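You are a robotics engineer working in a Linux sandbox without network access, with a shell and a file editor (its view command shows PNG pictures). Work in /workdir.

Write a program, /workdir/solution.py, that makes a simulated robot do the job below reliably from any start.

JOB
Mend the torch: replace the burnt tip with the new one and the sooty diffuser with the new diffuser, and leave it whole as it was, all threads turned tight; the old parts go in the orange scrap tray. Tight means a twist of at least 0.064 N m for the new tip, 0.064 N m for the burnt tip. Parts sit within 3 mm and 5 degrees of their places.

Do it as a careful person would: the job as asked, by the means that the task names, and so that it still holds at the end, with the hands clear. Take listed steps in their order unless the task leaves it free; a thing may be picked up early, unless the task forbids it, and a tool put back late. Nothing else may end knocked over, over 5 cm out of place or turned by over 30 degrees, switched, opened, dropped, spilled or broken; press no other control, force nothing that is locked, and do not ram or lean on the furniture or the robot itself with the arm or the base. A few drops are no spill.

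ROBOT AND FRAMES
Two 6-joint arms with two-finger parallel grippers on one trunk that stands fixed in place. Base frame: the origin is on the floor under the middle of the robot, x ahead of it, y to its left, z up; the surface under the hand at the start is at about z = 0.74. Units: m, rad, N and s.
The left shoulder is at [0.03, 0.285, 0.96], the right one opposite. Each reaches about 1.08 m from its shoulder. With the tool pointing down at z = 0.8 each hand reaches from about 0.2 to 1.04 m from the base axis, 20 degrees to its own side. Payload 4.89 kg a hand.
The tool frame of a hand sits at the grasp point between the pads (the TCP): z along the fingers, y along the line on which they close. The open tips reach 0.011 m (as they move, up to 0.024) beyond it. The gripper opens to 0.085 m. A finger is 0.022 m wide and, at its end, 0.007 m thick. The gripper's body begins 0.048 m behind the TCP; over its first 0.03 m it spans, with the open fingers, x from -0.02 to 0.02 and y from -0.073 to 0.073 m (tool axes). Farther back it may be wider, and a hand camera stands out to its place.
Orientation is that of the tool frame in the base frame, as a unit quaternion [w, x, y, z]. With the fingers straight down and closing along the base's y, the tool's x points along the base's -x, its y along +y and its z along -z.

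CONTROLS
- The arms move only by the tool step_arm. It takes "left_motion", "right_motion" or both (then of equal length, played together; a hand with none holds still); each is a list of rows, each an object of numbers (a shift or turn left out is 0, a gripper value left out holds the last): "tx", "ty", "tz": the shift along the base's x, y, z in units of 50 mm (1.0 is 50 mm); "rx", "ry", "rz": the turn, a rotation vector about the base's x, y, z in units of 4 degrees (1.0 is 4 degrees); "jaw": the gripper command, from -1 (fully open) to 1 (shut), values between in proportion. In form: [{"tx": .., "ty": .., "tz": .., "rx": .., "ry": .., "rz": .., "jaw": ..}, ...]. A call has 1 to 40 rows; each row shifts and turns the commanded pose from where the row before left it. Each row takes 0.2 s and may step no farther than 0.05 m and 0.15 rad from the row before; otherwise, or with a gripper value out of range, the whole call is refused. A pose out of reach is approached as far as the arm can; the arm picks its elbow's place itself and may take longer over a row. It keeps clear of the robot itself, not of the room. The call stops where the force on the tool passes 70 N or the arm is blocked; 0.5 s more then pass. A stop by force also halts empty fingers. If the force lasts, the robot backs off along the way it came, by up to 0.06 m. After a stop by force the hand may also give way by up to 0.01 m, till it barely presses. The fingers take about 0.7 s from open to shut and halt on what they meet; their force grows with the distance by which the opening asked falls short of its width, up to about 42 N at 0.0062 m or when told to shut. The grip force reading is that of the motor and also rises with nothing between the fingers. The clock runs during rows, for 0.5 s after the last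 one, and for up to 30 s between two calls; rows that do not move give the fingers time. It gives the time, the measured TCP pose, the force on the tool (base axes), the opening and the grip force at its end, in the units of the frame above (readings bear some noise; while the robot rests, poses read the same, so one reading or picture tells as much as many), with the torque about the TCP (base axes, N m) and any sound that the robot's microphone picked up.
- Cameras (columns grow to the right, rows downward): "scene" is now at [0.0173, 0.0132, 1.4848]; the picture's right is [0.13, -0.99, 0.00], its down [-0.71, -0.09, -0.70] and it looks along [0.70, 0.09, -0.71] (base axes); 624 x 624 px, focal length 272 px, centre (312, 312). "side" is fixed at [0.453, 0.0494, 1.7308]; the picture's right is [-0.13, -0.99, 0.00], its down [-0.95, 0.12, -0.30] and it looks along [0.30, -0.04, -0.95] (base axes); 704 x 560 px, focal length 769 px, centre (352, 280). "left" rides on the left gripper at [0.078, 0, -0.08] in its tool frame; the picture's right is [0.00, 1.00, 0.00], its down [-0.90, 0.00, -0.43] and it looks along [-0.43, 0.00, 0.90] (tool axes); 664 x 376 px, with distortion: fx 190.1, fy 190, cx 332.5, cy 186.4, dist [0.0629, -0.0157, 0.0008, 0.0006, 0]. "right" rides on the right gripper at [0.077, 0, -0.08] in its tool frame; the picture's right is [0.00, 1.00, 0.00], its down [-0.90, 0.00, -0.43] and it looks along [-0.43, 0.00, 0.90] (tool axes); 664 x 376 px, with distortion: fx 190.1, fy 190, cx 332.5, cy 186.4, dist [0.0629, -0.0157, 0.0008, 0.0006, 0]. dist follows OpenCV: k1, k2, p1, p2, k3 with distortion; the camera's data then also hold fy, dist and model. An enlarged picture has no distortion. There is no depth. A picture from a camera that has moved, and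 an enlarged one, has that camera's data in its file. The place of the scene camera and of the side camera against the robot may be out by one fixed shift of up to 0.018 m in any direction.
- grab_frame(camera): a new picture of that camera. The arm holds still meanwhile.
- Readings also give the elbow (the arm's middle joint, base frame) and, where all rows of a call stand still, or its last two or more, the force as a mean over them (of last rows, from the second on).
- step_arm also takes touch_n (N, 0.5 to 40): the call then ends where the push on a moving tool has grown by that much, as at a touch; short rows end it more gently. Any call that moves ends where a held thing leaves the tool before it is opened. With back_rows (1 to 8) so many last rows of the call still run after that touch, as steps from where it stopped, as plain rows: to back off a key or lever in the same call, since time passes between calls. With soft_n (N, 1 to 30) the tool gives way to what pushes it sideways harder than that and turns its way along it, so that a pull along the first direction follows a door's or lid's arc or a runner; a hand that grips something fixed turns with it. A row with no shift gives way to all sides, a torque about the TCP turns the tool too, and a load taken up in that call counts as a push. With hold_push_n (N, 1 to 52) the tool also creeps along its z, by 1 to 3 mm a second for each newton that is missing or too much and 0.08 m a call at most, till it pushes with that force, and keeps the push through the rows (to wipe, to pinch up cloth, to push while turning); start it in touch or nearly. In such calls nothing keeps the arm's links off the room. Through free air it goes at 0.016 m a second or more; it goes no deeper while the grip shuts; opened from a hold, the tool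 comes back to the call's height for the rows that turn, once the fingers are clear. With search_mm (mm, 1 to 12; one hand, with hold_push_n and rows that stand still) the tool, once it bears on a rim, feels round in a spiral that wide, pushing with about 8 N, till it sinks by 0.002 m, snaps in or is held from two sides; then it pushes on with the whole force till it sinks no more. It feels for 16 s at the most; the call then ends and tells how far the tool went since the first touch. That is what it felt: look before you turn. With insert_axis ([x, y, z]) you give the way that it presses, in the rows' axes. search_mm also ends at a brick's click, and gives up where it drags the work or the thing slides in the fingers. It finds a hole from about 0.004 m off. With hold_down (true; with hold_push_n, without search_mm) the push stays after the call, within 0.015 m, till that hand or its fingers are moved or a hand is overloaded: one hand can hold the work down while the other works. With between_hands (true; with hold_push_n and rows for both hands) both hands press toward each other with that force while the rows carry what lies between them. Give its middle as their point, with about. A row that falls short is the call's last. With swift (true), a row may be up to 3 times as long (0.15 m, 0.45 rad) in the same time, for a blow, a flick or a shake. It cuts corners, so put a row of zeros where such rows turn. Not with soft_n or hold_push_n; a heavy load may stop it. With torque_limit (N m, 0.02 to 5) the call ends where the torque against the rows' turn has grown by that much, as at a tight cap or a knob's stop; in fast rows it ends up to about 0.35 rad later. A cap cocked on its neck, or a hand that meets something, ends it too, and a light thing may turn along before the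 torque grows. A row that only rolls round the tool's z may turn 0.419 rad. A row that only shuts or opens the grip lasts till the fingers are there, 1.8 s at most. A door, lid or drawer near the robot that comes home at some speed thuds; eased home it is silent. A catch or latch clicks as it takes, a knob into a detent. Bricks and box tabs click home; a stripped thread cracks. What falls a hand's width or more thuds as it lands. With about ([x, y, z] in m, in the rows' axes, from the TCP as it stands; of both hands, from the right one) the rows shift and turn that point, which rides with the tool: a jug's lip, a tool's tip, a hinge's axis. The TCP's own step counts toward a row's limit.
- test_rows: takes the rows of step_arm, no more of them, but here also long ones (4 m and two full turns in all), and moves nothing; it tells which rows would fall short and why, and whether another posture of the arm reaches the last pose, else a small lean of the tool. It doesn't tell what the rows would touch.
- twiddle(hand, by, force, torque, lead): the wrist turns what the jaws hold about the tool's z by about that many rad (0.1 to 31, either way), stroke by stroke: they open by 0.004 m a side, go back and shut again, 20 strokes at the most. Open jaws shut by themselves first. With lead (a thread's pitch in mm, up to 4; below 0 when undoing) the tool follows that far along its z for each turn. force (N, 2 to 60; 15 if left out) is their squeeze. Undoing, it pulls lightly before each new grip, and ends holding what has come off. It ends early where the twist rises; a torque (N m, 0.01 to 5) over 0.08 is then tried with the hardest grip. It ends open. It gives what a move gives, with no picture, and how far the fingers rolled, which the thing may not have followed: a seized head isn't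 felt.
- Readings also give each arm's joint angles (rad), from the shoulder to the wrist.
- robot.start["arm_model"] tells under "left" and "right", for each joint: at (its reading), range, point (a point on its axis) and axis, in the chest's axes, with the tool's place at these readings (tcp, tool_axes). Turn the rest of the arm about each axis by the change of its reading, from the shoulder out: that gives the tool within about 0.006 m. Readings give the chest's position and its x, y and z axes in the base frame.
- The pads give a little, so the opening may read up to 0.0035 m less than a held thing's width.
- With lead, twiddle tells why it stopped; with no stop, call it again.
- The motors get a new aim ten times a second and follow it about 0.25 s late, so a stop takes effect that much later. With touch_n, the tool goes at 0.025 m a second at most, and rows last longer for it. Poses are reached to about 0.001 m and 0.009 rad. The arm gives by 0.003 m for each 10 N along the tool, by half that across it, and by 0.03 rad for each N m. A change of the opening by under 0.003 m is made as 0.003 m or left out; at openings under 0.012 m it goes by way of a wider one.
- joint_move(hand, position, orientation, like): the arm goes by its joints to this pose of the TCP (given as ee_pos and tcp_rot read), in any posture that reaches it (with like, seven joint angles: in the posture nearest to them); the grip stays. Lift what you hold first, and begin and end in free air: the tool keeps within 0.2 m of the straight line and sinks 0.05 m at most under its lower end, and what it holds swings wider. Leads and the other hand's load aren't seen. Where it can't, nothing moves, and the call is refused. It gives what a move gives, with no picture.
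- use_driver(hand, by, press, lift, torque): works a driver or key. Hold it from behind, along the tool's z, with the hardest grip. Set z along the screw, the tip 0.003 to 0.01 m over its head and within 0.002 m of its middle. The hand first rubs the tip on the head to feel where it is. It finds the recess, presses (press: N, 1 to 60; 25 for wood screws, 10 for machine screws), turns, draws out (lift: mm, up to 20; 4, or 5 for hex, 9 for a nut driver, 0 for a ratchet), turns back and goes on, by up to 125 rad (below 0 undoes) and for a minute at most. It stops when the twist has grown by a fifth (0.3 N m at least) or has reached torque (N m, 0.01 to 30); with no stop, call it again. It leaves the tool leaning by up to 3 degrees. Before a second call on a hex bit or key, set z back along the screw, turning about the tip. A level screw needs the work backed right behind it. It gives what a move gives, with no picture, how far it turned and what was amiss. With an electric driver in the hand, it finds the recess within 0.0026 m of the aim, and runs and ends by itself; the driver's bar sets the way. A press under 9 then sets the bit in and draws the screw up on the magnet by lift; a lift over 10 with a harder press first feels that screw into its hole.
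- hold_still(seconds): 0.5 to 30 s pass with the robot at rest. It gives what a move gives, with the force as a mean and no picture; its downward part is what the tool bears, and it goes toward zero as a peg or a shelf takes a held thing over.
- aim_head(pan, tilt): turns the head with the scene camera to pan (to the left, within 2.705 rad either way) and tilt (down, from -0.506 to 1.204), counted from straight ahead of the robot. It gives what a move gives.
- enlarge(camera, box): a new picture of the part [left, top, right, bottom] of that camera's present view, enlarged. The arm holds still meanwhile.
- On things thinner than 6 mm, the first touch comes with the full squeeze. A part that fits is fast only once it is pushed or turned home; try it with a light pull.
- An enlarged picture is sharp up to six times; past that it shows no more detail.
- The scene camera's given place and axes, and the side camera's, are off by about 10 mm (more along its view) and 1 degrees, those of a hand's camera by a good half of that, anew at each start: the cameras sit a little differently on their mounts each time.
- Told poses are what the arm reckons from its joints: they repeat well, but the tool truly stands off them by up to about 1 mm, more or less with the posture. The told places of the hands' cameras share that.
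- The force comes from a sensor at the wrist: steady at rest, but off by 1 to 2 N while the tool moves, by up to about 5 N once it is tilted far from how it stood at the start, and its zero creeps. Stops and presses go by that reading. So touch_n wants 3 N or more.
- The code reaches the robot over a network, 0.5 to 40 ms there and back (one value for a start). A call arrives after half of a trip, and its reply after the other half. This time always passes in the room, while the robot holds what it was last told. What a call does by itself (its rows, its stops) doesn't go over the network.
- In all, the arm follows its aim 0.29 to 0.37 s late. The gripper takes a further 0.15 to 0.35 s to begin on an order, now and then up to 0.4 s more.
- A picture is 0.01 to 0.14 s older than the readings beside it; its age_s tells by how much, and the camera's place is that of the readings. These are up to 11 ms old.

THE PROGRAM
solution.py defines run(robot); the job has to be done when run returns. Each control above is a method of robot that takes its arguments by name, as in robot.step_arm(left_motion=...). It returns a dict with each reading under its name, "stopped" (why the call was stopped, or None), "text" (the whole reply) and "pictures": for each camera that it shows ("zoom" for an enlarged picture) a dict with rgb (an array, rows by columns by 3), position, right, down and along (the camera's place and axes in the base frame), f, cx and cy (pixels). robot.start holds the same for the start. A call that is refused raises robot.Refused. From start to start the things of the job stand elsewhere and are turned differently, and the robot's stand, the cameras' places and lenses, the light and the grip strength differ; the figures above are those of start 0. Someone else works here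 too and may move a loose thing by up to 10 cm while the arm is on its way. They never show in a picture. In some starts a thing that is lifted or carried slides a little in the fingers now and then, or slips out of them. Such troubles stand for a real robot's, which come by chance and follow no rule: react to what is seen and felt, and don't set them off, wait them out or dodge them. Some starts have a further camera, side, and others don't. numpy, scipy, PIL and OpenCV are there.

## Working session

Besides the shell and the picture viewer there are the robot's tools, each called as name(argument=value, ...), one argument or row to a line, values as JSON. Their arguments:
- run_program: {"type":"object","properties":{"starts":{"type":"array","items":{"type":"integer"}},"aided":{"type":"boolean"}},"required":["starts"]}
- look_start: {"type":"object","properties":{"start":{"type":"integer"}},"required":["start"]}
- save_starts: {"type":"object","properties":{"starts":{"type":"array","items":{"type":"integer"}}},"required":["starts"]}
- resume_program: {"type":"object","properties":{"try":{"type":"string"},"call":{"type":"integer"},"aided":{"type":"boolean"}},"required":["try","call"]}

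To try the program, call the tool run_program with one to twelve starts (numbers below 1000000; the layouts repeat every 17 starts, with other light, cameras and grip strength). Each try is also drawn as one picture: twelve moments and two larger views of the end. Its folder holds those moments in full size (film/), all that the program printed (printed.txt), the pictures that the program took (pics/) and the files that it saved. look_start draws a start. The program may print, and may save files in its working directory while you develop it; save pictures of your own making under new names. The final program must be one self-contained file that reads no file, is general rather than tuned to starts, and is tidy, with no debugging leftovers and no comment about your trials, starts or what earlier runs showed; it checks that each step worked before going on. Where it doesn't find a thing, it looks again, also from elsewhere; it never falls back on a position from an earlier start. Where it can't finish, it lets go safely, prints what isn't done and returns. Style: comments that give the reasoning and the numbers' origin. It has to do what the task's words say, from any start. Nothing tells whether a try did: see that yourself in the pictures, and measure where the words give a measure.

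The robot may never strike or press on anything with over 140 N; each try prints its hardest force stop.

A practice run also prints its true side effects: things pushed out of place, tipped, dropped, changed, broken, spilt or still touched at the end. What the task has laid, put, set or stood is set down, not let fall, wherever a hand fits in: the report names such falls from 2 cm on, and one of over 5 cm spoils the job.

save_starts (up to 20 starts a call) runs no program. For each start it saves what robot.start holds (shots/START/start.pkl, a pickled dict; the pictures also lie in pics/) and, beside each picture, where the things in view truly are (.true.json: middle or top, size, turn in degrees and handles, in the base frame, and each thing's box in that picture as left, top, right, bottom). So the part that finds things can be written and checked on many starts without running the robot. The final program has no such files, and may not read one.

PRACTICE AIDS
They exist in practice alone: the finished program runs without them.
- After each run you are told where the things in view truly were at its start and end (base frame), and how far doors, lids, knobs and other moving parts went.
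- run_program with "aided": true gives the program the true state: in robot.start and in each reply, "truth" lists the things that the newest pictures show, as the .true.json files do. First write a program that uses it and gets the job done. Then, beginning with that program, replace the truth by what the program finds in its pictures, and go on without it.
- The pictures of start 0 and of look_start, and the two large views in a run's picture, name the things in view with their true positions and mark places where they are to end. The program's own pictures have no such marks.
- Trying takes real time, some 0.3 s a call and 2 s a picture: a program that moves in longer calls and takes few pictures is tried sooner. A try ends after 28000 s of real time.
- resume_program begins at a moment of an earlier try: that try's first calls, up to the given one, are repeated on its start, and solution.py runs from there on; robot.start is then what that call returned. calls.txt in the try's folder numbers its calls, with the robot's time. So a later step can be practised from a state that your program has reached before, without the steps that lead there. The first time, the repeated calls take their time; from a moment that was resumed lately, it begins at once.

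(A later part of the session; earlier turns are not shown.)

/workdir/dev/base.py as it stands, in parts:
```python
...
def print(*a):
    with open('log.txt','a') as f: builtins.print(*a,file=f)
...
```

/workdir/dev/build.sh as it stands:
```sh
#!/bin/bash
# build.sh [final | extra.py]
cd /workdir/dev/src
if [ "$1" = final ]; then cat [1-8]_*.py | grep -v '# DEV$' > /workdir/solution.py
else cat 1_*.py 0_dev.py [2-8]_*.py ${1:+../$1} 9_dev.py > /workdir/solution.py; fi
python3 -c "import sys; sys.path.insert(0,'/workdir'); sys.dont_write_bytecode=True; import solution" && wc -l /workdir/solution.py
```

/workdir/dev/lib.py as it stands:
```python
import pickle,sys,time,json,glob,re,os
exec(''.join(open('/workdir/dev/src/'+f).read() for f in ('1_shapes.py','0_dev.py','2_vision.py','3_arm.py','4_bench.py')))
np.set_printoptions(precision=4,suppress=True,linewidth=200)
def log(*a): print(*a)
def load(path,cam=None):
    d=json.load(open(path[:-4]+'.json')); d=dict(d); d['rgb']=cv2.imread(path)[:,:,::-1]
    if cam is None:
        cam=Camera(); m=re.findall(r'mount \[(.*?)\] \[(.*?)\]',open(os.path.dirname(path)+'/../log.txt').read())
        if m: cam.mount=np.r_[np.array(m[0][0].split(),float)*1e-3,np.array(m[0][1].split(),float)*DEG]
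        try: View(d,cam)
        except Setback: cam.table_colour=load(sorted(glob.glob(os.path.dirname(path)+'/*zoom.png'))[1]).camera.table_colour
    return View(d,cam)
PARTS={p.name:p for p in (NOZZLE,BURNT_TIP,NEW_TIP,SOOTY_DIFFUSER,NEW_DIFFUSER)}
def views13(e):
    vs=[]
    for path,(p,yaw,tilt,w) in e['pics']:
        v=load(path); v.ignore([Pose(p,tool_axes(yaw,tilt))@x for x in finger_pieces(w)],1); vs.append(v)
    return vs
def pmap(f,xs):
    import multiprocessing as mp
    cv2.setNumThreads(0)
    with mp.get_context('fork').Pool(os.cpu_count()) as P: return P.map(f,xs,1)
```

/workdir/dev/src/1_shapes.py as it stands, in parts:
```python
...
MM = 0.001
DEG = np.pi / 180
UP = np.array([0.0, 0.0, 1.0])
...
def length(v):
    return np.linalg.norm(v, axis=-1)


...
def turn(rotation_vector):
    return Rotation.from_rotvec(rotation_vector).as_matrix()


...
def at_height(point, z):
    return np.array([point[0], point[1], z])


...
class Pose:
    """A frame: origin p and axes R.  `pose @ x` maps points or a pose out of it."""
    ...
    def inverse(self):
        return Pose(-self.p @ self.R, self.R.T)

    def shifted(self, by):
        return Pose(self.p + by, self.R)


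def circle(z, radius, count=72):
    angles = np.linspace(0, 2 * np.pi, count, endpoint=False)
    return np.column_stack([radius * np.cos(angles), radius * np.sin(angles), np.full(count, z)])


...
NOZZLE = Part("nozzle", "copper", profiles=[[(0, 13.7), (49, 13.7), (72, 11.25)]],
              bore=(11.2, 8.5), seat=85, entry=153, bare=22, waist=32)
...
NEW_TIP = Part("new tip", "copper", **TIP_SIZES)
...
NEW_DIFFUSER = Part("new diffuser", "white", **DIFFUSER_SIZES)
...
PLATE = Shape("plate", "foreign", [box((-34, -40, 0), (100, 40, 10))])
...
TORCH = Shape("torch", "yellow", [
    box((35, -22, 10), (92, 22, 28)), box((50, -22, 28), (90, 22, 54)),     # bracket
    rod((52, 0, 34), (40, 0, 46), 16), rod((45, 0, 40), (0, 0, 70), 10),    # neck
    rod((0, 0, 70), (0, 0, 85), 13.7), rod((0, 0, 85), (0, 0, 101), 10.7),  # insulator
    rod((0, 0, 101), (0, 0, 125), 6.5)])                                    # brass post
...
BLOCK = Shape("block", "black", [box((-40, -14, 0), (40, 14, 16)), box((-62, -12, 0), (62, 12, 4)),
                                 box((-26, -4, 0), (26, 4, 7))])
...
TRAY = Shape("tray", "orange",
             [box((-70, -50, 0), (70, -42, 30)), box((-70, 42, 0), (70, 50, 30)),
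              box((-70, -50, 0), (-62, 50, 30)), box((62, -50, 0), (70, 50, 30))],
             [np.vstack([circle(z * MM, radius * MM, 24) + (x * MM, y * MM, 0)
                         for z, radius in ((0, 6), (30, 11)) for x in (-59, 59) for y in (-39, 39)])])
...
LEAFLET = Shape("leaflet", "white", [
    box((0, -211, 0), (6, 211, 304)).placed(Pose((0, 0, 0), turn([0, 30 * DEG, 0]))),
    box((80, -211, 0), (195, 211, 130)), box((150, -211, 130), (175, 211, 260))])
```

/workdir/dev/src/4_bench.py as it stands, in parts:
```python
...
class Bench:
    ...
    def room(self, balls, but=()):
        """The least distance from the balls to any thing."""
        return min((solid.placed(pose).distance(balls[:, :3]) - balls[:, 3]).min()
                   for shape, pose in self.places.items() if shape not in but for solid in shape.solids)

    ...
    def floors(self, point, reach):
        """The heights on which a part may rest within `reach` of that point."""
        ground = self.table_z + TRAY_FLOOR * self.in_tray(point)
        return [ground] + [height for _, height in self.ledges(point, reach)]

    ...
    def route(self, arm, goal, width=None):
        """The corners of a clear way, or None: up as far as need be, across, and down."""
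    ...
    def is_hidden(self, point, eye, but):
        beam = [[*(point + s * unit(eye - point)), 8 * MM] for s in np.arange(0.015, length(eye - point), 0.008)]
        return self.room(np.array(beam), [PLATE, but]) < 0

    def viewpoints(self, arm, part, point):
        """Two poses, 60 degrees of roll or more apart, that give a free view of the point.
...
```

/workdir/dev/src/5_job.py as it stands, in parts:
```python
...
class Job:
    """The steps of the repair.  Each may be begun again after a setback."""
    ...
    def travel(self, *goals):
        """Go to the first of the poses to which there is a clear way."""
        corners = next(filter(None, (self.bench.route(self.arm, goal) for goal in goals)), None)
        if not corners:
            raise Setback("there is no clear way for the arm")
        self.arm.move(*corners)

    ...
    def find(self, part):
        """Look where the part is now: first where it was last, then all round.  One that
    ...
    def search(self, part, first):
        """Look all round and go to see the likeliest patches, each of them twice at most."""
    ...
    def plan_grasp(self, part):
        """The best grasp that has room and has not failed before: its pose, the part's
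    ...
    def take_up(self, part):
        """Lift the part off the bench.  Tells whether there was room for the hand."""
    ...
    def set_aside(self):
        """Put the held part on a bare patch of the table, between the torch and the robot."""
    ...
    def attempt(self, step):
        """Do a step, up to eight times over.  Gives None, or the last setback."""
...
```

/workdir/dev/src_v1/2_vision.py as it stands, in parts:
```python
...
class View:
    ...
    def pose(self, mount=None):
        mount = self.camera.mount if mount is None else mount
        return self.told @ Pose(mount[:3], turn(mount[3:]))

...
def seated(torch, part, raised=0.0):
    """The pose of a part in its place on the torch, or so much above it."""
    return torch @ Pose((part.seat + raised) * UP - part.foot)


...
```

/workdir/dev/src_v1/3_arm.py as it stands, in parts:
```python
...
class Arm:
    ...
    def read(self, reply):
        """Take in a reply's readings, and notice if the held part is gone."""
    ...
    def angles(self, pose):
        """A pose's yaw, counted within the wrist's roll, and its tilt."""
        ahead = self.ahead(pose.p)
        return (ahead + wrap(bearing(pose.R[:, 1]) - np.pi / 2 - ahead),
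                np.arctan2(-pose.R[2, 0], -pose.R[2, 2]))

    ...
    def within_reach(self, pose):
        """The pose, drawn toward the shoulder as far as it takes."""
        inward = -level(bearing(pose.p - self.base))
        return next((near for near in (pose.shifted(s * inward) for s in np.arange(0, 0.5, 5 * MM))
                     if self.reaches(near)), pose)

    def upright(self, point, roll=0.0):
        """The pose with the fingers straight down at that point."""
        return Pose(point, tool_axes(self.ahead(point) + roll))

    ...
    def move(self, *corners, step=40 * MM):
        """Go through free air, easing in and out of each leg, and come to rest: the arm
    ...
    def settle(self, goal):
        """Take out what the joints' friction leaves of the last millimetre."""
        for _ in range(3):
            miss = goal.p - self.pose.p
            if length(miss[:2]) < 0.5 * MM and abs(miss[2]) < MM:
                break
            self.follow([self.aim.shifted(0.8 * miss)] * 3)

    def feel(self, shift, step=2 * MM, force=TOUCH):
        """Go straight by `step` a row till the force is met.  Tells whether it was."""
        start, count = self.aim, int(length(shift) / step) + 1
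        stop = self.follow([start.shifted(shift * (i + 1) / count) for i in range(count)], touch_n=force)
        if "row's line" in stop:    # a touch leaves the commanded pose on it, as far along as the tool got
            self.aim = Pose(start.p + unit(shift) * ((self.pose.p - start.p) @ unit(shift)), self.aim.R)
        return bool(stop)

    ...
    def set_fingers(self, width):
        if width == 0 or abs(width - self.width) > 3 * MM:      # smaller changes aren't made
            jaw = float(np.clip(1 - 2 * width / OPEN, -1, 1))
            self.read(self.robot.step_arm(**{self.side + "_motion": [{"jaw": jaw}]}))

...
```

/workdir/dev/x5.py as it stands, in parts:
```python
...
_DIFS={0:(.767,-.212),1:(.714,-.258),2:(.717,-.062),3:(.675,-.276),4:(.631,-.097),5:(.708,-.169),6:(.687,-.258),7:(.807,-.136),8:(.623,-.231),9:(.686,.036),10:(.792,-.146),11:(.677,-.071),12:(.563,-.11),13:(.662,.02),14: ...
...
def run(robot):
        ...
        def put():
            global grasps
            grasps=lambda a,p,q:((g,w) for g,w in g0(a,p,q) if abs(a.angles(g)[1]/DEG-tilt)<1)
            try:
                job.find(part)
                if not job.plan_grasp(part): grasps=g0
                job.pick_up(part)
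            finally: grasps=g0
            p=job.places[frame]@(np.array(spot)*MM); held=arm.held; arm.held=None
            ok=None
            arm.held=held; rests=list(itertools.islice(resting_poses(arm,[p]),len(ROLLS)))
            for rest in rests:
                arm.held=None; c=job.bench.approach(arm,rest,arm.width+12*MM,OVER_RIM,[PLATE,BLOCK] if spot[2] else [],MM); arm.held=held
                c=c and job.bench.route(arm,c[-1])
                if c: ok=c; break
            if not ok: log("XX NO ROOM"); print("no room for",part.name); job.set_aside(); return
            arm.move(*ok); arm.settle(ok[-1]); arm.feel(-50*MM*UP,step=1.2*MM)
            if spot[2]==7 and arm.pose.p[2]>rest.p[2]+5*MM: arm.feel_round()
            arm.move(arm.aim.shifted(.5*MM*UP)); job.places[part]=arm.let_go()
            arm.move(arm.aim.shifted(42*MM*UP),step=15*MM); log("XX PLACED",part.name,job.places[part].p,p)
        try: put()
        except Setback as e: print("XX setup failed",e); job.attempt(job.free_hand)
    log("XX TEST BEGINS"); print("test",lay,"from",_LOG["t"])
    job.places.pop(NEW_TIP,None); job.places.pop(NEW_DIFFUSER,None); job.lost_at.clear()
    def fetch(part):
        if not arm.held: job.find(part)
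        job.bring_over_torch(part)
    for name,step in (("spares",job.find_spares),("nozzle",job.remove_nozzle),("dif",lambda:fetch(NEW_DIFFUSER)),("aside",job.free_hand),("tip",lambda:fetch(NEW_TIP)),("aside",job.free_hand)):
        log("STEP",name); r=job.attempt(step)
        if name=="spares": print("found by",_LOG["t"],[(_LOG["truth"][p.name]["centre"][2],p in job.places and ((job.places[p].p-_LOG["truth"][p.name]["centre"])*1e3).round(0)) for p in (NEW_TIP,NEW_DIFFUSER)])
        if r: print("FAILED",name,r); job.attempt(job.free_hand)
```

run_program(
  starts=[136,137,138,139,140,141,142,143,145,147,148,151],
  aided=true,
)

```text
start 136: the program ran to its end; ended at 389 s after 182 calls; force stops 0; side effects: none; picture: runs/021_start136/film.png
truly, at the start (base frame, m): new diffuser middle [0.767, -0.212, 0.751], turned -21.0 degrees; new tip middle [0.734, -0.06, 0.758], turned 47.0 degrees; torch nozzle middle [0.784, 0.0, 0.861], turned -90.0 degrees; burnt tip middle [0.784, 0.0, 0.875], turned -90.0 degrees; orange scrap tray top [0.652, 0.236, 0.744], turned -69.0 degrees; orange scrap tray middle [0.652, 0.236, 0.755], turned -69.0 degrees
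truly, at the end (base frame, m): new diffuser middle [0.607, -0.043, 0.751], turned 12.0 degrees; new tip middle [0.658, -0.119, 0.758], turned 43.0 degrees; torch nozzle middle [0.557, -0.119, 0.776], turned -92.0 degrees; burnt tip middle [0.784, 0.0, 0.875], turned -90.0 degrees; sooty diffuser middle [0.784, 0.0, 0.852], turned -90.0 degrees; orange scrap tray top [0.652, 0.236, 0.744], turned -69.0 degrees; leaflet middle [0.957, 0.096, 0.873], turned -97.0 degrees; orange scrap tray middle [0.652, 0.236, 0.755], turned -69.0 degrees
no room for new diffuser
test 0 from 156.2
found by 207.8 [(0.774, array([0., 2., 0.])), (0.751, array([ 1.,  1., -0.]))]
Setback: the new diffuser has moved.
Setback: there is no clear way for the arm.
Setback: there is no clear way for the arm.
Setback: there is no clear way for the arm.
Setback: there is no clear way for the arm.
Setback: there is no clear way for the arm.
Setback: there is no clear way for the arm.
Setback: there is no clear way for the arm.
FAILED dif there is no clear way for the arm
Setback: there is no clear way for the arm.
Setback: there is no clear way for the arm.
Setback: there is no clear way for the arm.
Setback: there is no clear way for the arm.
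Setback: there is no clear way for the arm.
Setback: there is no clear way for the arm.
Setback: there is no clear way for the arm.
Setback: there is no clear way for the arm.
FAILED tip there is no clear way for the arm
sim 389 s, cpu 22 s, calls 182

start 137: the program ran to its end; ended at 338 s after 155 calls; force stops 0; side effects: none; picture: runs/021_start137/film.png
truly, at the start (base frame, m): new diffuser middle [0.714, -0.258, 0.751], turned 155.0 degrees; new tip middle [0.926, -0.3, 0.758], turned -30.0 degrees; torch nozzle middle [0.784, -0.1, 0.861], turned -90.0 degrees; burnt tip middle [0.784, -0.1, 0.875], turned -90.0 degrees; orange scrap tray top [0.722, 0.103, 0.744], turned -67.0 degrees; orange scrap tray middle [0.722, 0.103, 0.755], turned -67.0 degrees
truly, at the end (base frame, m): new diffuser middle [0.525, -0.145, 0.751], turned 139.0 degrees; new tip middle [0.55, -0.221, 0.758], turned -21.0 degrees; torch nozzle middle [0.6, -0.145, 0.776], turned -90.0 degrees; burnt tip middle [0.784, -0.1, 0.875], turned -90.0 degrees; sooty diffuser middle [0.784, -0.1, 0.852], turned -90.0 degrees; orange scrap tray top [0.722, 0.103, 0.744], turned -67.0 degrees; orange scrap tray middle [0.722, 0.103, 0.755], turned -67.0 degrees
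test 1 from 154.8
found by 178.9 [(0.765, array([-0., -0.,  0.])), (0.767, array([-1., -1., -0.]))]
Setback: there is no clear way for the arm.
Setback: there is no clear way for the arm.
Setback: there is no clear way for the arm.
Setback: there is no clear way for the arm.
Setback: there is no clear way for the arm.
Setback: there is no clear way for the arm.
Setback: there is no clear way for the arm.
Setback: there is no clear way for the arm.
FAILED dif there is no clear way for the arm
Setback: there is no clear way for the arm.
Setback: there is no clear way for the arm.
Setback: there is no clear way for the arm.
Setback: there is no clear way for the arm.
Setback: there is no clear way for the arm.
Setback: there is no clear way for the arm.
Setback: there is no clear way for the arm.
Setback: there is no clear way for the arm.
FAILED tip there is no clear way for the arm
sim 338 s, cpu 20 s, calls 155

start 138: the program ran to its end; ended at 360 s after 160 calls; force stops 0; side effects: none; picture: runs/021_start138/film.png
truly, at the start (base frame, m): new diffuser middle [0.717, -0.062, 0.751], turned -27.0 degrees; new tip middle [0.925, -0.211, 0.758], turned -43.0 degrees; torch nozzle middle [0.834, -0.05, 0.861], turned -90.0 degrees; burnt tip middle [0.834, -0.05, 0.875], turned -90.0 degrees; orange scrap tray top [0.67, 0.119, 0.744], turned -73.0 degrees; orange scrap tray middle [0.67, 0.119, 0.755], turned -73.0 degrees
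truly, at the end (base frame, m): new diffuser middle [0.65, -0.079, 0.751], turned -56.0 degrees; new tip middle [0.701, -0.154, 0.758], turned -34.0 degrees; torch nozzle middle [0.601, -0.155, 0.776], turned -93.0 degrees; burnt tip middle [0.834, -0.05, 0.875], turned -90.0 degrees; sooty diffuser middle [0.834, -0.05, 0.852], turned -90.0 degrees; orange scrap tray top [0.67, 0.119, 0.744], turned -73.0 degrees; orange scrap tray middle [0.67, 0.119, 0.755], turned -73.0 degrees
no room for new diffuser
test 2 from 161.8
found by 204.3 [(0.762, array([-1., -1.,  0.])), (0.751, array([-0., -1., -0.]))]
Setback: there is no clear way for the arm.
Setback: there is no clear way for the arm.
Setback: there is no clear way for the arm.
Setback: there is no clear way for the arm.
Setback: there is no clear way for the arm.
Setback: there is no clear way for the arm.
Setback: there is no clear way for the arm.
Setback: there is no clear way for the arm.
FAILED dif there is no clear way for the arm
Setback: there is no clear way for the arm.
Setback: there is no clear way for the arm.
Setback: there is no clear way for the arm.
Setback: there is no clear way for the arm.
Setback: there is no clear way for the arm.
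Setback: there is no clear way for the arm.
Setback: there is no clear way for the arm.
Setback: there is no clear way for the arm.
FAILED tip there is no clear way for the arm
sim 360 s, cpu 19 s, calls 160

start 139: the program ran to its end; ended at 333 s after 156 calls; force stops 0; side effects: none; picture: runs/021_start139/film.png
truly, at the start (base frame, m): new diffuser middle [0.675, -0.276, 0.751], turned 24.0 degrees; new tip middle [0.923, -0.318, 0.758], turned 158.0 degrees; torch nozzle middle [0.784, -0.05, 0.861], turned -90.0 degrees; burnt tip middle [0.784, -0.05, 0.875], turned -90.0 degrees; orange scrap tray top [0.689, 0.178, 0.744], turned -57.0 degrees; orange scrap tray middle [0.689, 0.178, 0.755], turned -57.0 degrees
truly, at the end (base frame, m): new diffuser middle [0.553, -0.058, 0.751], turned 38.0 degrees; new tip middle [0.628, -0.108, 0.758], turned -107.0 degrees; torch nozzle middle [0.553, -0.159, 0.776], turned -91.0 degrees; burnt tip middle [0.784, -0.05, 0.875], turned -90.0 degrees; sooty diffuser middle [0.784, -0.05, 0.852], turned -90.0 degrees; orange scrap tray top [0.689, 0.178, 0.744], turned -57.0 degrees; orange scrap tray middle [0.689, 0.178, 0.755], turned -57.0 degrees; leaflet middle [1.009, 0.03, 0.873], turned -94.0 degrees
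no room for new tip
no room for new diffuser
XX setup failed the new diffuser slipped out of the fingers
test 3 from 155.0
found by 184.1 [(0.758, array([-0., -1.,  0.])), (0.751, array([ 0., -1., -0.]))]
Setback: there is no clear way for the arm.
Setback: there is no clear way for the arm.
Setback: there is no clear way for the arm.
Setback: there is no clear way for the arm.
Setback: there is no clear way for the arm.
Setback: there is no clear way for the arm.
Setback: there is no clear way for the arm.
Setback: there is no clear way for the arm.
FAILED dif there is no clear way for the arm
Setback: there is no clear way for the arm.
Setback: there is no clear way for the arm.
Setback: there is no clear way for the arm.
Setback: there is no clear way for the arm.
Setback: there is no clear way for the arm.
Setback: there is no clear way for the arm.
Setback: there is no clear way for the arm.
Setback: there is no clear way for the arm.
FAILED tip there is no clear way for the arm
sim 333 s, cpu 17 s, calls 156

start 140: the program ran to its end; ended at 406 s after 188 calls; force stops 0; side effects: none; picture: runs/021_start140/film.png
truly, at the start (base frame, m): new diffuser middle [0.631, -0.096, 0.751], turned 1.0 degrees; new tip middle [0.799, -0.186, 0.758], turned -56.0 degrees; torch nozzle middle [0.684, -0.05, 0.861], turned -90.0 degrees; burnt tip middle [0.684, -0.05, 0.875], turned -90.0 degrees; orange scrap tray top [0.66, 0.23, 0.744], turned -50.0 degrees; orange scrap tray middle [0.66, 0.23, 0.755], turned -50.0 degrees
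truly, at the end (base frame, m): new diffuser middle [0.456, -0.066, 0.751], turned 115.0 degrees; new tip middle [0.53, -0.116, 0.758], turned 15.0 degrees; torch nozzle middle [0.455, -0.166, 0.776], turned -93.0 degrees; burnt tip middle [0.684, -0.05, 0.875], turned -90.0 degrees; sooty diffuser middle [0.684, -0.05, 0.852], turned -90.0 degrees; orange scrap tray top [0.66, 0.23, 0.744], turned -50.0 degrees; orange scrap tray middle [0.66, 0.23, 0.755], turned -50.0 degrees; leaflet middle [0.904, 0.068, 0.873], turned -95.0 degrees
no room for new tip
test 4 from 175.5
found by 208.0 [(0.758, array([ 0., -0.,  0.])), (0.751, array([ 1., -0., -0.]))]
Setback: there is no clear way for the arm.
Setback: there is no clear way for the arm.
Setback: there is no clear way for the arm.
Setback: there is no clear way for the arm.
Setback: there is no clear way for the arm.
Setback: there is no clear way for the arm.
Setback: there is no clear way for the arm.
Setback: there is no clear way for the arm.
FAILED dif there is no clear way for the arm
Setback: there is no clear way for the arm.
Setback: there is no clear way for the arm.
Setback: there is no clear way for the arm.
Setback: there is no clear way for the arm.
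Setback: there is no clear way for the arm.
Setback: there is no clear way for the arm.
Setback: there is no clear way for the arm.
Setback: there is no clear way for the arm.
FAILED tip there is no clear way for the arm
sim 406 s, cpu 21 s, calls 188

start 141: the program ran to its end; ended at 343 s after 160 calls; force stops 0; side effects: none; picture: runs/021_start141/film.png
truly, at the start (base frame, m): new diffuser middle [0.708, -0.169, 0.751], turned -29.0 degrees; new tip middle [0.822, -0.117, 0.758], turned 30.0 degrees; torch nozzle middle [0.834, 0.0, 0.861], turned -90.0 degrees; burnt tip middle [0.834, 0.0, 0.875], turned -90.0 degrees; orange scrap tray top [0.737, 0.174, 0.744], turned -121.0 degrees; orange scrap tray middle [0.737, 0.174, 0.755], turned -121.0 degrees
truly, at the end (base frame, m): new diffuser middle [0.606, -0.013, 0.751], turned -16.0 degrees; new tip middle [0.681, -0.064, 0.758], turned 36.0 degrees; torch nozzle middle [0.606, -0.115, 0.776], turned -91.0 degrees; burnt tip middle [0.834, 0.0, 0.875], turned -90.0 degrees; sooty diffuser middle [0.834, 0.0, 0.852], turned -90.0 degrees; orange scrap tray top [0.737, 0.174, 0.744], turned -121.0 degrees; orange scrap tray middle [0.737, 0.174, 0.755], turned -121.0 degrees; leaflet middle [1.026, 0.041, 0.873], turned -79.0 degrees
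no room for new tip
test 5 from 159.9
found by 191.1 [(0.758, array([ 0., -0.,  0.])), (0.767, array([-1.,  0., -0.]))]
Setback: there is no clear way for the arm.
Setback: there is no clear way for the arm.
Setback: there is no clear way for the arm.
Setback: there is no clear way for the arm.
Setback: there is no clear way for the arm.
Setback: there is no clear way for the arm.
Setback: there is no clear way for the arm.
Setback: there is no clear way for the arm.
FAILED dif there is no clear way for the arm
Setback: there is no clear way for the arm.
Setback: there is no clear way for the arm.
Setback: there is no clear way for the arm.
Setback: there is no clear way for the arm.
Setback: there is no clear way for the arm.
Setback: there is no clear way for the arm.
Setback: there is no clear way for the arm.
Setback: there is no clear way for the arm.
FAILED tip there is no clear way for the arm
sim 343 s, cpu 18 s, calls 160

start 142: the program ran to its end; ended at 356 s after 164 calls; force stops 0; side effects: none; picture: runs/021_start142/film.png
truly, at the start (base frame, m): new diffuser middle [0.686, -0.258, 0.751], turned -171.0 degrees; new tip middle [0.796, -0.296, 0.758], turned 80.0 degrees; torch nozzle middle [0.834, -0.1, 0.861], turned -90.0 degrees; burnt tip middle [0.834, -0.1, 0.875], turned -90.0 degrees; sooty diffuser middle [0.834, -0.1, 0.852], turned -90.0 degrees; orange scrap tray top [0.789, 0.095, 0.744], turned -70.0 degrees
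truly, at the end (base frame, m): new diffuser middle [0.599, -0.194, 0.751], turned -163.0 degrees; new tip middle [0.673, -0.143, 0.758], turned 111.0 degrees; torch nozzle middle [0.6, -0.093, 0.776], turned -86.0 degrees; burnt tip middle [0.834, -0.1, 0.875], turned -90.0 degrees; sooty diffuser middle [0.834, -0.1, 0.852], turned -90.0 degrees; orange scrap tray top [0.789, 0.095, 0.744], turned -70.0 degrees; orange scrap tray middle [0.789, 0.095, 0.755], turned -70.0 degrees; leaflet middle [1.064, -0.202, 0.873], turned -100.0 degrees
no room for new tip
no room for new diffuser
test 6 from 161.1
found by 203.9 [(0.758, array([-1.,  1.,  1.])), (0.751, array([-1.,  1.,  0.]))]
Setback: there is no clear way for the arm.
Setback: there is no clear way for the arm.
Setback: there is no clear way for the arm.
Setback: there is no clear way for the arm.
Setback: there is no clear way for the arm.
Setback: there is no clear way for the arm.
Setback: there is no clear way for the arm.
Setback: there is no clear way for the arm.
FAILED dif there is no clear way for the arm
Setback: there is no clear way for the arm.
Setback: there is no clear way for the arm.
Setback: there is no clear way for the arm.
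Setback: there is no clear way for the arm.
Setback: there is no clear way for the arm.
Setback: there is no clear way for the arm.
Setback: there is no clear way for the arm.
Setback: there is no clear way for the arm.
FAILED tip there is no clear way for the arm
sim 356 s, cpu 19 s, calls 164

start 143: the program ran to its end; ended at 452 s after 200 calls; force stops 0; side effects: none; picture: runs/021_start143/film.png
truly, at the start (base frame, m): new diffuser middle [0.807, -0.136, 0.751], turned -172.0 degrees; new tip middle [0.675, -0.105, 0.758], turned -107.0 degrees; torch nozzle middle [0.784, -0.05, 0.861], turned -90.0 degrees; burnt tip middle [0.784, -0.05, 0.875], turned -90.0 degrees; orange scrap tray top [0.683, 0.174, 0.744], turned -109.0 degrees
truly, at the end (base frame, m): new diffuser middle [0.553, -0.156, 0.751], turned 161.0 degrees; new tip middle [0.527, -0.081, 0.758], turned 136.0 degrees; torch nozzle middle [0.603, -0.105, 0.776], turned -88.0 degrees; burnt tip middle [0.784, -0.05, 0.875], turned -90.0 degrees; sooty diffuser middle [0.784, -0.05, 0.852], turned -90.0 degrees; orange scrap tray top [0.683, 0.174, 0.744], turned -109.0 degrees; orange scrap tray middle [0.683, 0.174, 0.755], turned -109.0 degrees
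test 7 from 164.3
found by 207.4 [(0.746, array([-1.,  2., -0.])), (0.751, array([-1.,  1., -0.]))]
Setback: there is no clear way for the arm.
Setback: there is no clear way for the arm.
Setback: there is no clear way for the arm.
Setback: there is no clear way for the arm.
Setback: there is no clear way for the arm.
Setback: there is no clear way for the arm.
Setback: there is no clear way for the arm.
Setback: there is no clear way for the arm.
FAILED dif there is no clear way for the arm
Setback: there is no clear way for the arm.
Setback: there is no clear way for the arm.
Setback: there is no clear way for the arm.
Setback: there is no clear way for the arm.
Setback: there is no clear way for the arm.
Setback: there is no clear way for the arm.
Setback: there is no clear way for the arm.
Setback: there is no clear way for the arm.
FAILED tip there is no clear way for the arm
sim 452 s, cpu 23 s, calls 200

start 145: the program ran to its end; ended at 332 s after 153 calls; force stops 0; side effects: none; picture: runs/021_start145/film.png
truly, at the start (base frame, m): new diffuser middle [0.686, 0.036, 0.751], turned 132.0 degrees; new tip middle [0.686, -0.16, 0.758], turned -47.0 degrees; torch nozzle middle [0.784, 0.0, 0.861], turned -90.0 degrees; burnt tip middle [0.784, 0.0, 0.875], turned -90.0 degrees; orange scrap tray top [0.639, 0.214, 0.744], turned -63.0 degrees; orange scrap tray middle [0.639, 0.214, 0.755], turned -63.0 degrees
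truly, at the end (base frame, m): new diffuser middle [0.532, -0.067, 0.751], turned -112.0 degrees; new tip middle [0.58, -0.142, 0.758], turned -43.0 degrees; torch nozzle middle [0.606, -0.068, 0.776], turned -89.0 degrees; burnt tip middle [0.784, 0.0, 0.875], turned -90.0 degrees; sooty diffuser middle [0.784, 0.0, 0.852], turned -90.0 degrees; orange scrap tray top [0.639, 0.214, 0.744], turned -63.0 degrees; orange scrap tray middle [0.639, 0.214, 0.755], turned -63.0 degrees
test 9 from 155.2
found by 178.1 [(0.758, array([1., 1., 0.])), (0.751, array([ 1., -0., -0.]))]
Setback: there is no clear way for the arm.
Setback: there is no clear way for the arm.
Setback: there is no clear way for the arm.
Setback: there is no clear way for the arm.
Setback: there is no clear way for the arm.
Setback: there is no clear way for the arm.
Setback: there is no clear way for the arm.
Setback: there is no clear way for the arm.
FAILED dif there is no clear way for the arm
Setback: there is no clear way for the arm.
Setback: there is no clear way for the arm.
Setback: there is no clear way for the arm.
Setback: there is no clear way for the arm.
Setback: there is no clear way for the arm.
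Setback: there is no clear way for the arm.
Setback: there is no clear way for the arm.
Setback: there is no clear way for the arm.
FAILED tip there is no clear way for the arm
sim 332 s, cpu 17 s, calls 153

start 147: the program ran to its end; ended at 358 s after 162 calls; force stops 0; side effects: none; picture: runs/021_start147/film.png
truly, at the start (base frame, m): new diffuser middle [0.677, -0.071, 0.751], turned -160.0 degrees; new tip middle [0.814, -0.115, 0.758], turned 131.0 degrees; torch nozzle middle [0.784, -0.05, 0.861], turned -90.0 degrees; burnt tip middle [0.784, -0.05, 0.875], turned -90.0 degrees; orange scrap tray top [0.701, 0.142, 0.744], turned -85.0 degrees
truly, at the end (base frame, m): new diffuser middle [0.602, -0.081, 0.751], turned 142.0 degrees; new tip middle [0.652, -0.156, 0.758], turned 160.0 degrees; torch nozzle middle [0.553, -0.156, 0.776], turned -93.0 degrees; burnt tip middle [0.784, -0.05, 0.875], turned -90.0 degrees; sooty diffuser middle [0.784, -0.05, 0.852], turned -90.0 degrees; orange scrap tray top [0.701, 0.142, 0.744], turned -85.0 degrees; orange scrap tray middle [0.701, 0.142, 0.755], turned -85.0 degrees; leaflet middle [1.031, -0.074, 0.873], turned -94.0 degrees
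no room for new diffuser
test 11 from 164.2
found by 202.1 [(0.758, array([-1.,  1.,  0.])), (0.751, array([-1.,  1., -0.]))]
Setback: there is no clear way for the arm.
Setback: there is no clear way for the arm.
Setback: there is no clear way for the arm.
Setback: there is no clear way for the arm.
Setback: there is no clear way for the arm.
Setback: there is no clear way for the arm.
Setback: there is no clear way for the arm.
Setback: there is no clear way for the arm.
FAILED dif there is no clear way for the arm
Setback: there is no clear way for the arm.
Setback: there is no clear way for the arm.
Setback: there is no clear way for the arm.
Setback: there is no clear way for the arm.
Setback: there is no clear way for the arm.
Setback: there is no clear way for the arm.
Setback: there is no clear way for the arm.
Setback: there is no clear way for the arm.
FAILED tip there is no clear way for the arm
sim 358 s, cpu 19 s, calls 162

start 148: the program ran to its end; ended at 342 s after 156 calls; force stops 0; side effects: none; picture: runs/021_start148/film.png
truly, at the start (base frame, m): new diffuser middle [0.563, -0.11, 0.751], turned -34.0 degrees; new tip middle [0.584, -0.012, 0.758], turned -155.0 degrees; torch nozzle middle [0.734, -0.05, 0.861], turned -90.0 degrees; burnt tip middle [0.734, -0.05, 0.875], turned -90.0 degrees; orange scrap tray top [0.62, 0.138, 0.744], turned -106.0 degrees; orange scrap tray middle [0.62, 0.138, 0.755], turned -106.0 degrees
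truly, at the end (base frame, m): new diffuser middle [0.479, -0.084, 0.751], turned -27.0 degrees; new tip middle [0.503, -0.159, 0.758], turned -169.0 degrees; torch nozzle middle [0.554, -0.11, 0.776], turned -89.0 degrees; burnt tip middle [0.734, -0.05, 0.875], turned -90.0 degrees; sooty diffuser middle [0.734, -0.05, 0.852], turned -90.0 degrees; orange scrap tray top [0.62, 0.138, 0.744], turned -106.0 degrees; orange scrap tray middle [0.62, 0.138, 0.755], turned -106.0 degrees
no room for new tip
test 12 from 155.9
found by 188.1 [(0.758, array([-1.,  1.,  1.])), (0.767, array([-1.,  1.,  0.]))]
Setback: there is no clear way for the arm.
Setback: there is no clear way for the arm.
Setback: there is no clear way for the arm.
Setback: there is no clear way for the arm.
Setback: there is no clear way for the arm.
Setback: there is no clear way for the arm.
Setback: there is no clear way for the arm.
Setback: there is no clear way for the arm.
FAILED dif there is no clear way for the arm
Setback: there is no clear way for the arm.
Setback: there is no clear way for the arm.
Setback: there is no clear way for the arm.
Setback: there is no clear way for the arm.
Setback: there is no clear way for the arm.
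Setback: there is no clear way for the arm.
Setback: there is no clear way for the arm.
Setback: there is no clear way for the arm.
FAILED tip there is no clear way for the arm
sim 342 s, cpu 19 s, calls 156

start 151: the program ran to its end; ended at 391 s after 178 calls; force stops 0; side effects: none; picture: runs/021_start151/film.png
truly, at the start (base frame, m): new diffuser middle [0.696, -0.187, 0.751], turned -25.0 degrees; new tip middle [0.747, -0.327, 0.758], turned -104.0 degrees; torch nozzle middle [0.784, -0.05, 0.861], turned -90.0 degrees; burnt tip middle [0.784, -0.05, 0.875], turned -90.0 degrees; orange scrap tray top [0.738, 0.22, 0.744], turned -107.0 degrees; orange scrap tray middle [0.738, 0.22, 0.755], turned -107.0 degrees
truly, at the end (base frame, m): new diffuser middle [0.555, -0.156, 0.751], turned 129.0 degrees; new tip middle [0.53, -0.081, 0.758], turned -76.0 degrees; torch nozzle middle [0.604, -0.106, 0.776], turned -88.0 degrees; burnt tip middle [0.784, -0.05, 0.875], turned -90.0 degrees; sooty diffuser middle [0.784, -0.05, 0.852], turned -90.0 degrees; orange scrap tray top [0.738, 0.22, 0.744], turned -107.0 degrees; orange scrap tray middle [0.738, 0.22, 0.755], turned -107.0 degrees
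test 15 from 170.1
found by 199.3 [(0.774, array([0., 0., 1.])), (0.751, array([0., 0., 0.]))]
Setback: there is no clear way for the arm.
Setback: there is no clear way for the arm.
Setback: there is no clear way for the arm.
Setback: there is no clear way for the arm.
Setback: there is no clear way for the arm.
Setback: there is no clear way for the arm.
Setback: there is no clear way for the arm.
Setback: there is no clear way for the arm.
FAILED dif there is no clear way for the arm
Setback: there is no clear way for the arm.
Setback: there is no clear way for the arm.
Setback: there is no clear way for the arm.
Setback: there is no clear way for the arm.
Setback: there is no clear way for the arm.
Setback: there is no clear way for the arm.
Setback: there is no clear way for the arm.
Setback: there is no clear way for the arm.
FAILED tip there is no clear way for the arm
sim 391 s, cpu 22 s, calls 178
```

```bash
cd /workdir/dev; grep -A14 "STEP dif" ../runs/021_start137/log.txt | grep -v "    \. " | cut -c1-170; grep -B4 -m1 "no clear way" ../runs/021_start137/log.txt | cut -c1-150; grep -B3 "has moved" ../runs/021_start136/log.txt | cut -c1-220; cat t11.py
```

```text
[ 222.5 #105] STEP dif
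[ 222.5 #105] FIND new diffuser [ 0.8231 -0.3167  0.7669]
[ 228.3 #108]    resting [2.82 2.39 2.19 1.69 1.6 ]
[ 228.3 #108] FIT 19 locate1 new diffuser [ 0.8229 -0.3168  0.7668] axis [0. 0. 1.] score 0.93 sharp 0.98 moved [-0.2 -0.1 -0.1] [0. 0. 0.] vs truth [-1.1 -0.8 -0.2]
[ 232.2 #110]    resting [2.79 1.41 1.31 1.26 1.23]
[ 232.2 #110] FIT 20 locate2 new diffuser [ 0.823  -0.3168  0.7668] axis [0. 0. 1.] score 0.90 sharp 0.96 moved [-0.1 -0.1 -0.1] [0. 0. 0.] vs truth [-1.  -0.8 -0.2]
[ 232.2 #110] GRASP new diffuser [ 0.823  -0.3168  0.7862] [-2.318  0.   ] 0.0197 0.026699999999999998 [ 0.      0.     19.3338]
[ 239.3 #115] FIT 21 hover new diffuser [ 0.8226 -0.3165  0.7665] axis [0. 0. 1.] score 0.94 sharp 0.96 moved [-0.4  0.3 -0.4] [0. 0. 0.] vs truth [-1.4 -0.5 -0.5]
[ 239.3 #115] FIT 21 hover new diffuser [ 0.8226 -0.3165  0.7665] axis [0. 0. 1.] score 0.94 sharp 0.96 moved [-0.4  0.3 -0.4] [0. 0. 0.] vs truth [-1
[ 242.0 #116]    . r [ 0.823  -0.3173  0.7863] yaw -2 tilt -0.0 err [0.1 0.7 0.3] 0.3 w 26.8 F [-0.2  0.  -0.3] Tz 0.01 q7 -0.00 
[ 243.2 #117]    . r [ 0.8231 -0.3172  0.7864] yaw -2 tilt -0.0 err [0.2 0.8 0.4] 0.3 w 19.6 F [-0.4 -0.  -0.2] Tz 0.02 q7 -0.00 
[ 245.0 #118]    . r [ 0.8228 -0.3173  0.8223] yaw -2 tilt -0.0 err [-0.1  0.7  0.3] 0.3 w 19.6 F [-0.6  0.2 -0.2] Tz 0.0 q7 -0.00 
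[ 245.0 #118] SETBACK there is no clear way for the arm 
[ 260.7 #123]    . r [ 0.6086 -0.0677  0.8057] yaw 21 tilt 0.0 err [ 0.8 -1.1 -0.4] 0.2 w 40.0 F [ 0.1 -0.1  0.4] Tz 0.0 q7 0.00 
[ 261.9 #124]    . r [ 0.6083 -0.0667  0.8066] yaw 21 tilt 0.0 err [ 1.1 -0.9  0.1] 0.2 w 40.0 F [ 0.  -0.2  0.4] Tz 0.0 q7 0.01 
[ 261.9 #125] FIT 25 hover new diffuser [ 0.6078 -0.0666  0.7508] axis [0. 0. 1.] score 0.00 sharp 0.00 moved [0. 0. 0.] [0. 0. 0.] vs truth [-51.2 -52.6  -0.2]
[ 261.9 #125] SETBACK the new diffuser has moved 
exec(open('lib.py').read()); exec(open('src/5_job.py').read())
def log(*a): pass
def trace(*a): pass
class R: pass
def setup(n):
    r=R(); r.start=pickle.load(open('/workdir/shots/%d/start.pkl'%(n%17),'rb'))
    job=Job(r); L=open(glob.glob('/workdir/runs/01[34]_start%d/log.txt'%n)[0]).read()
    for s in (TORCH,PLATE,LEAFLET,TRAY,BLOCK):
        m=re.search(r"'%s': \(array\(\[(.*?)\]\), (-?\d+)"%s.name,L); p=np.array(m[1].split(','),float); p[2]=.74
        job.places[s]=Pose(p,turn(int(m[2])*DEG*UP))
    job.places[LEAFLET]=job.places[LEAFLET]@Pose((-.013,0,0))
    if n==110: job.places[LEAFLET]=Pose((.826,.04,.74),turn(-12.7*DEG*UP))
    if n==115: job.places[LEAFLET]=Pose((.923,-.045,.74),turn(-15.4*DEG*UP))
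    return job
def sample(i):
    g=np.random.default_rng(i); job=setup(102+i%17); b=job.bench; part=[NEW_TIP,NEW_DIFFUSER,NOZZLE][i%3]
    while 1:   # roll sideways until it touches something
        p=job.places[TORCH].p+np.r_[g.uniform(-.2,.1),g.uniform(-.25,.25),part.radius]; h=g.uniform(0,6.283)
        if b.in_tray(p): p[2]+=TRAY_FLOOR
        def room(p,h): return b.room(np.pad(Pose(p,axes_along(level(h)))@part.skin,((0,0),(0,1))))
        if room(p,h)<.001: continue
        for k in range(150):
            p=p+.001*level(h+np.pi/2)
            if room(p,h)<.001: break
        else: continue
        if i%2:   # swing parallel
            for k in range(90):
                o=[(p+.0005*level(h+np.pi/2),h+d*DEG) for d in np.array([0,1,-1,2,-2])*.06/part.length]
                o=[x for x in o if room(*x)>0]
                if not o: break
                p,h=o[0]
        return job,part,Pose(p,axes_along(level(h)))
def one(i):
    job,part,pose=sample(i); arm=job.arm; job.places[part]=pose
    arm.aim=arm.pose=arm.within_reach(arm.upright(at_height(job.places[TORCH].p,.96)))
    t=time.process_time(); vp=job.bench.viewpoints(arm,part,pose.p); okv=bool(vp) and all(job.bench.route(arm,v) for v in vp)
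    if okv: arm.aim=arm.pose=vp[-1]
    try: res=job.plan_grasp(part); ok=True
    except Setback: ok=False
    balls=np.pad(pose@part.skin,((0,0),(0,1)))
    near=min((s for s in job.places if s is not part),key=lambda s:job.bench.room(balls,[x for x in job.places if x is not s]))
    return part.name,near.name+('-in' if job.bench.in_tray(pose.p) else ''),ok,okv,time.process_time()-t,i,pose.p,bearing(pose.axis)/DEG
if __name__=='__main__':
    import collections
    res=pmap(one,range(306)); D=collections.defaultdict(list)
    for r in res: D[r[1],r[0]].append(r[2:4])
    for k in sorted(D): print(k,len(D[k]),np.sum(D[k],0))
    print('all',np.mean([r[2:4] for r in res],0),'time max',max(r[4] for r in res))
    if len(sys.argv)>1:
        for r in res:
            if not r[2] or not r[3]: print(r[:4],r[5],r[6].round(3),round(r[7]))
```

```bash
cd /workdir/dev && cat > t21.py <<'E'
exec(open('lib.py').read()); exec(open('src/5_job.py').read())
def log(*a): pass
def trace(*a): pass
class R: pass
def setup(lay):
    r=R(); r.start=pickle.load(open('/workdir/shots/%d/start.pkl'%lay,'rb'))
    job=Job(r); f=[f for f in sorted(glob.glob('/workdir/runs/0*_start*/log.txt')) if int(re.search(r'start(\d+)',f)[1])%17==lay][-1]; L=open(f).read()
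    for s in (TORCH,PLATE,LEAFLET,TRAY,BLOCK):
        m=re.search(r"'%s': \(array\(\[(.*?)\]\), (-?\d+)"%s.name,L); p=np.array(m[1].split(','),float); p[2]=.74
        job.places[s]=Pose(p,turn(int(m[2])*DEG*UP))
    return job
JOBS={l:setup(l) for l in range(17)}
def one(i):
    g=np.random.default_rng(i); job=JOBS[i%17]; b=job.bench; arm=job.arm; part=[NEW_TIP,NEW_DIFFUSER][i%2]; T=job.places[TORCH]
    for p in PARTS.values(): job.places.pop(p,None)
    while 1:
        d=np.r_[g.uniform(-.08,.16),g.uniform(-.29,.06),0]; p=T.p+d
        z=max(b.floors(p,0)); pose=Pose(at_height(p,z+part.length/2+.0002))
        if length(d)>.036 and b.room(np.pad(pose@part.skin,((0,0),(0,1))))>0:
            q=job.places[LEAFLET].inverse()@p
            if q[0]<-.02 or abs(q[1])>.23: break
    arm.aim=arm.pose=arm.within_reach(arm.upright(at_height(T.p,.96)))
    job.places[NOZZLE]=seated(T,NOZZLE)
    vp=b.viewpoints(arm,part,pose.p); okv=bool(vp) and all(b.route(arm,v) for v in vp)
    hid=sum(b.is_hidden(pose.p,(v@arm.eye).p,part) for v in vp)
    del job.places[NOZZLE]
    if okv: arm.aim=arm.pose=vp[-1]
    job.places[part]=pose
    res=job.plan_grasp(part)
    return i,part.name,d,okv,hid,res and round(arm.angles(res[0])[1]/DEG)
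if __name__=='__main__':
    res=pmap(one,range(1360)); im=np.full((520,1040,3),255,np.uint8)
    for i,n,d,okv,hid,t in res:
        c=(int(120-d[1]*1300+520*(n!='new tip')),int(300-d[0]*1600))
        cv2.circle(im,c,4,(0,0,255) if t is None else (0,170,0) if t==0 else (0,200,255),-1)
        if not okv or hid: cv2.circle(im,c,7,(255,0,0) if not okv else (200,0,200),1+(hid>1))
    cv2.imwrite('/tmp/map.png',im)
    for n in ('new tip','new diffuser'):
        r=[x for x in res if x[1]==n]; print(n,len(r),'nograsp',sum(x[5] is None for x in r),'noview',sum(not x[3] for x in r),'hidden',sum(x[4]>0 for x in r),'tilted',sum(bool(x[5]) for x in r))
    for x in [x for x in res if x[5] is None or not x[3]][:25]: print(x[0]%17,x[1],x[2][:2].round(3),x[3:])
E
time python3 t21.py
```

```text
new tip 680 nograsp 4 noview 0 hidden 0 tilted 104
new diffuser 680 nograsp 5 noview 0 hidden 0 tilted 77
10 new diffuser [0.05 0.03] (True, np.int64(0), None)
5 new diffuser [0.033 0.017] (True, np.int64(0), None)
5 new tip [0.03  0.028] (True, np.int64(0), None)
2 new diffuser [0.051 0.047] (True, np.int64(0), None)
11 new tip [0.029 0.058] (True, np.int64(0), None)
6 new diffuser [0.04  0.049] (True, np.int64(0), None)
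2 new tip [0.039 0.011] (True, np.int64(0), None)
9 new diffuser [0.053 0.06 ] (True, np.int64(0), None)
5 new tip [0.052 0.044] (True, np.int64(0), None)
real	3m51.331s
user	7m38.164s
sys	0m0.282s
```

View /tmp/map.png

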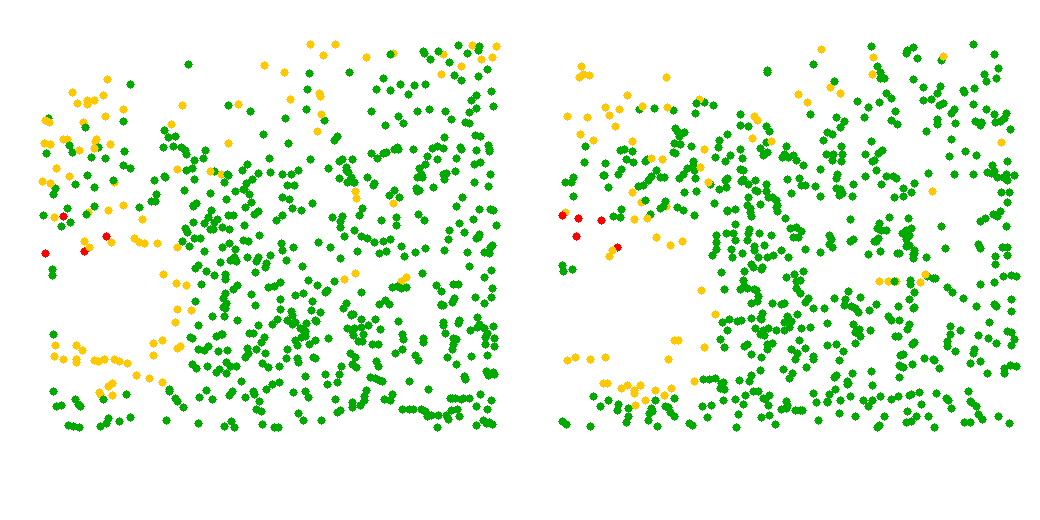

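```bash
cd /workdir/dev; head -2 x5.py > x6.py; cat >> x6.py <<'E'
def _variants():
    T,D=NEW_TIP,NEW_DIFFUSER
    return {0:[(T,TORCH,(45,-32,10)),(D,TORCH,(26,32,10))],
        1:[(T,TORCH,(45,32,10)),(D,TORCH,(-47,0,0))],
        2:[(T,TORCH,(-40,-48,0)),(D,TORCH,(-36,0,10))],
        3:[(T,TORCH,(-42,0,0)),(D,TORCH,(20,-53,0))],
        4:[(T,BLOCK,(0,22,0)),(D,TORCH,(-5,37,10))],
        5:[(T,BLOCK,(10,-22,0)),(D,TORCH,(40,53,0))],
        6:[(T,TORCH,(0,-58,0)),(D,BLOCK,(0,27,0))],
        7:[(T,TORCH,(-5,-35,10)),(D,TORCH,(-47,30,0))],
        9:[(T,TORCH,(0,48,0)),(D,TORCH,(-20,-55,0))],
        11:[(T,LEAFLET,(-15,-50,0)),(D,TORCH,(0,53,0))],
        12:[(T,TORCH,(-26,32,12)),(D,LEAFLET,(-18,-60,0))],
        15:[(T,TORCH,(40,-55,0)),(D,TORCH,(-2,-36,10))]}
_fit_diffuser=Job.fit_diffuser; _X={}
def fit_diffuser(job):
    global grasps
    if not _X:
        _X["lay"]=lay=min(_DIFS,key=lambda k:length(job.places[NEW_DIFFUSER].p[:2]-_DIFS[k])); g0=grasps; arm=job.arm
        for part,frame,spot in _variants()[lay]:
            try:
                here=job.find(part); target=Pose(job.places[frame]@(np.array(spot)*MM)-part.foot)
                job.places[part]=target; plan=job.plan_grasp(part); job.places[part]=here
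                if not plan: print("no room for",part.name); continue
                g_t=plan[0]; rel=g_t.inverse()@target.p
                grasps=lambda a,p,q:((g,w) for g,w in g0(a,p,q) if abs(a.angles(g)[1]-a.angles(g_t)[1])<DEG and length(g.inverse()@q.p-rel)<MM)
                try:
                    if not job.take_up(part):
                        keep,grasps=grasps,g0; job.take_up(part); job.set_aside(); job.find(part); grasps=keep
                        if not job.take_up(part): print("no pickup",part.name); continue
                finally: grasps=g0
                top=g_t.shifted(plan[3][-1].p-g_t.p); job.travel(top,top.shifted(.02*UP)); arm.settle(top); arm.feel(-75*MM*UP,step=1.2*MM)
                arm.move(arm.aim.shifted(.5*MM*UP)); job.places[part]=arm.pose@arm.in_hand; arm.held=None; arm.set_fingers(plan[2])
                arm.move(top,step=15*MM); log("XX PLACED",part.name,job.places[part].p,target.p); print("placed",part.name,"tilt",round(arm.angles(g_t)[1]/DEG))
            except Setback as e: print("XX setup failed",e); job.attempt(job.free_hand)
        log("XX TEST BEGINS")
        job.places.pop(NEW_TIP,None); job.places.pop(NEW_DIFFUSER,None); job.lost_at.clear()
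        job.attempt(job.find_spares)
    _fit_diffuser(job)
Job.fit_diffuser=fit_diffuser
E
./build.sh x6.py
```

```text
1827 /workdir/solution.py
```

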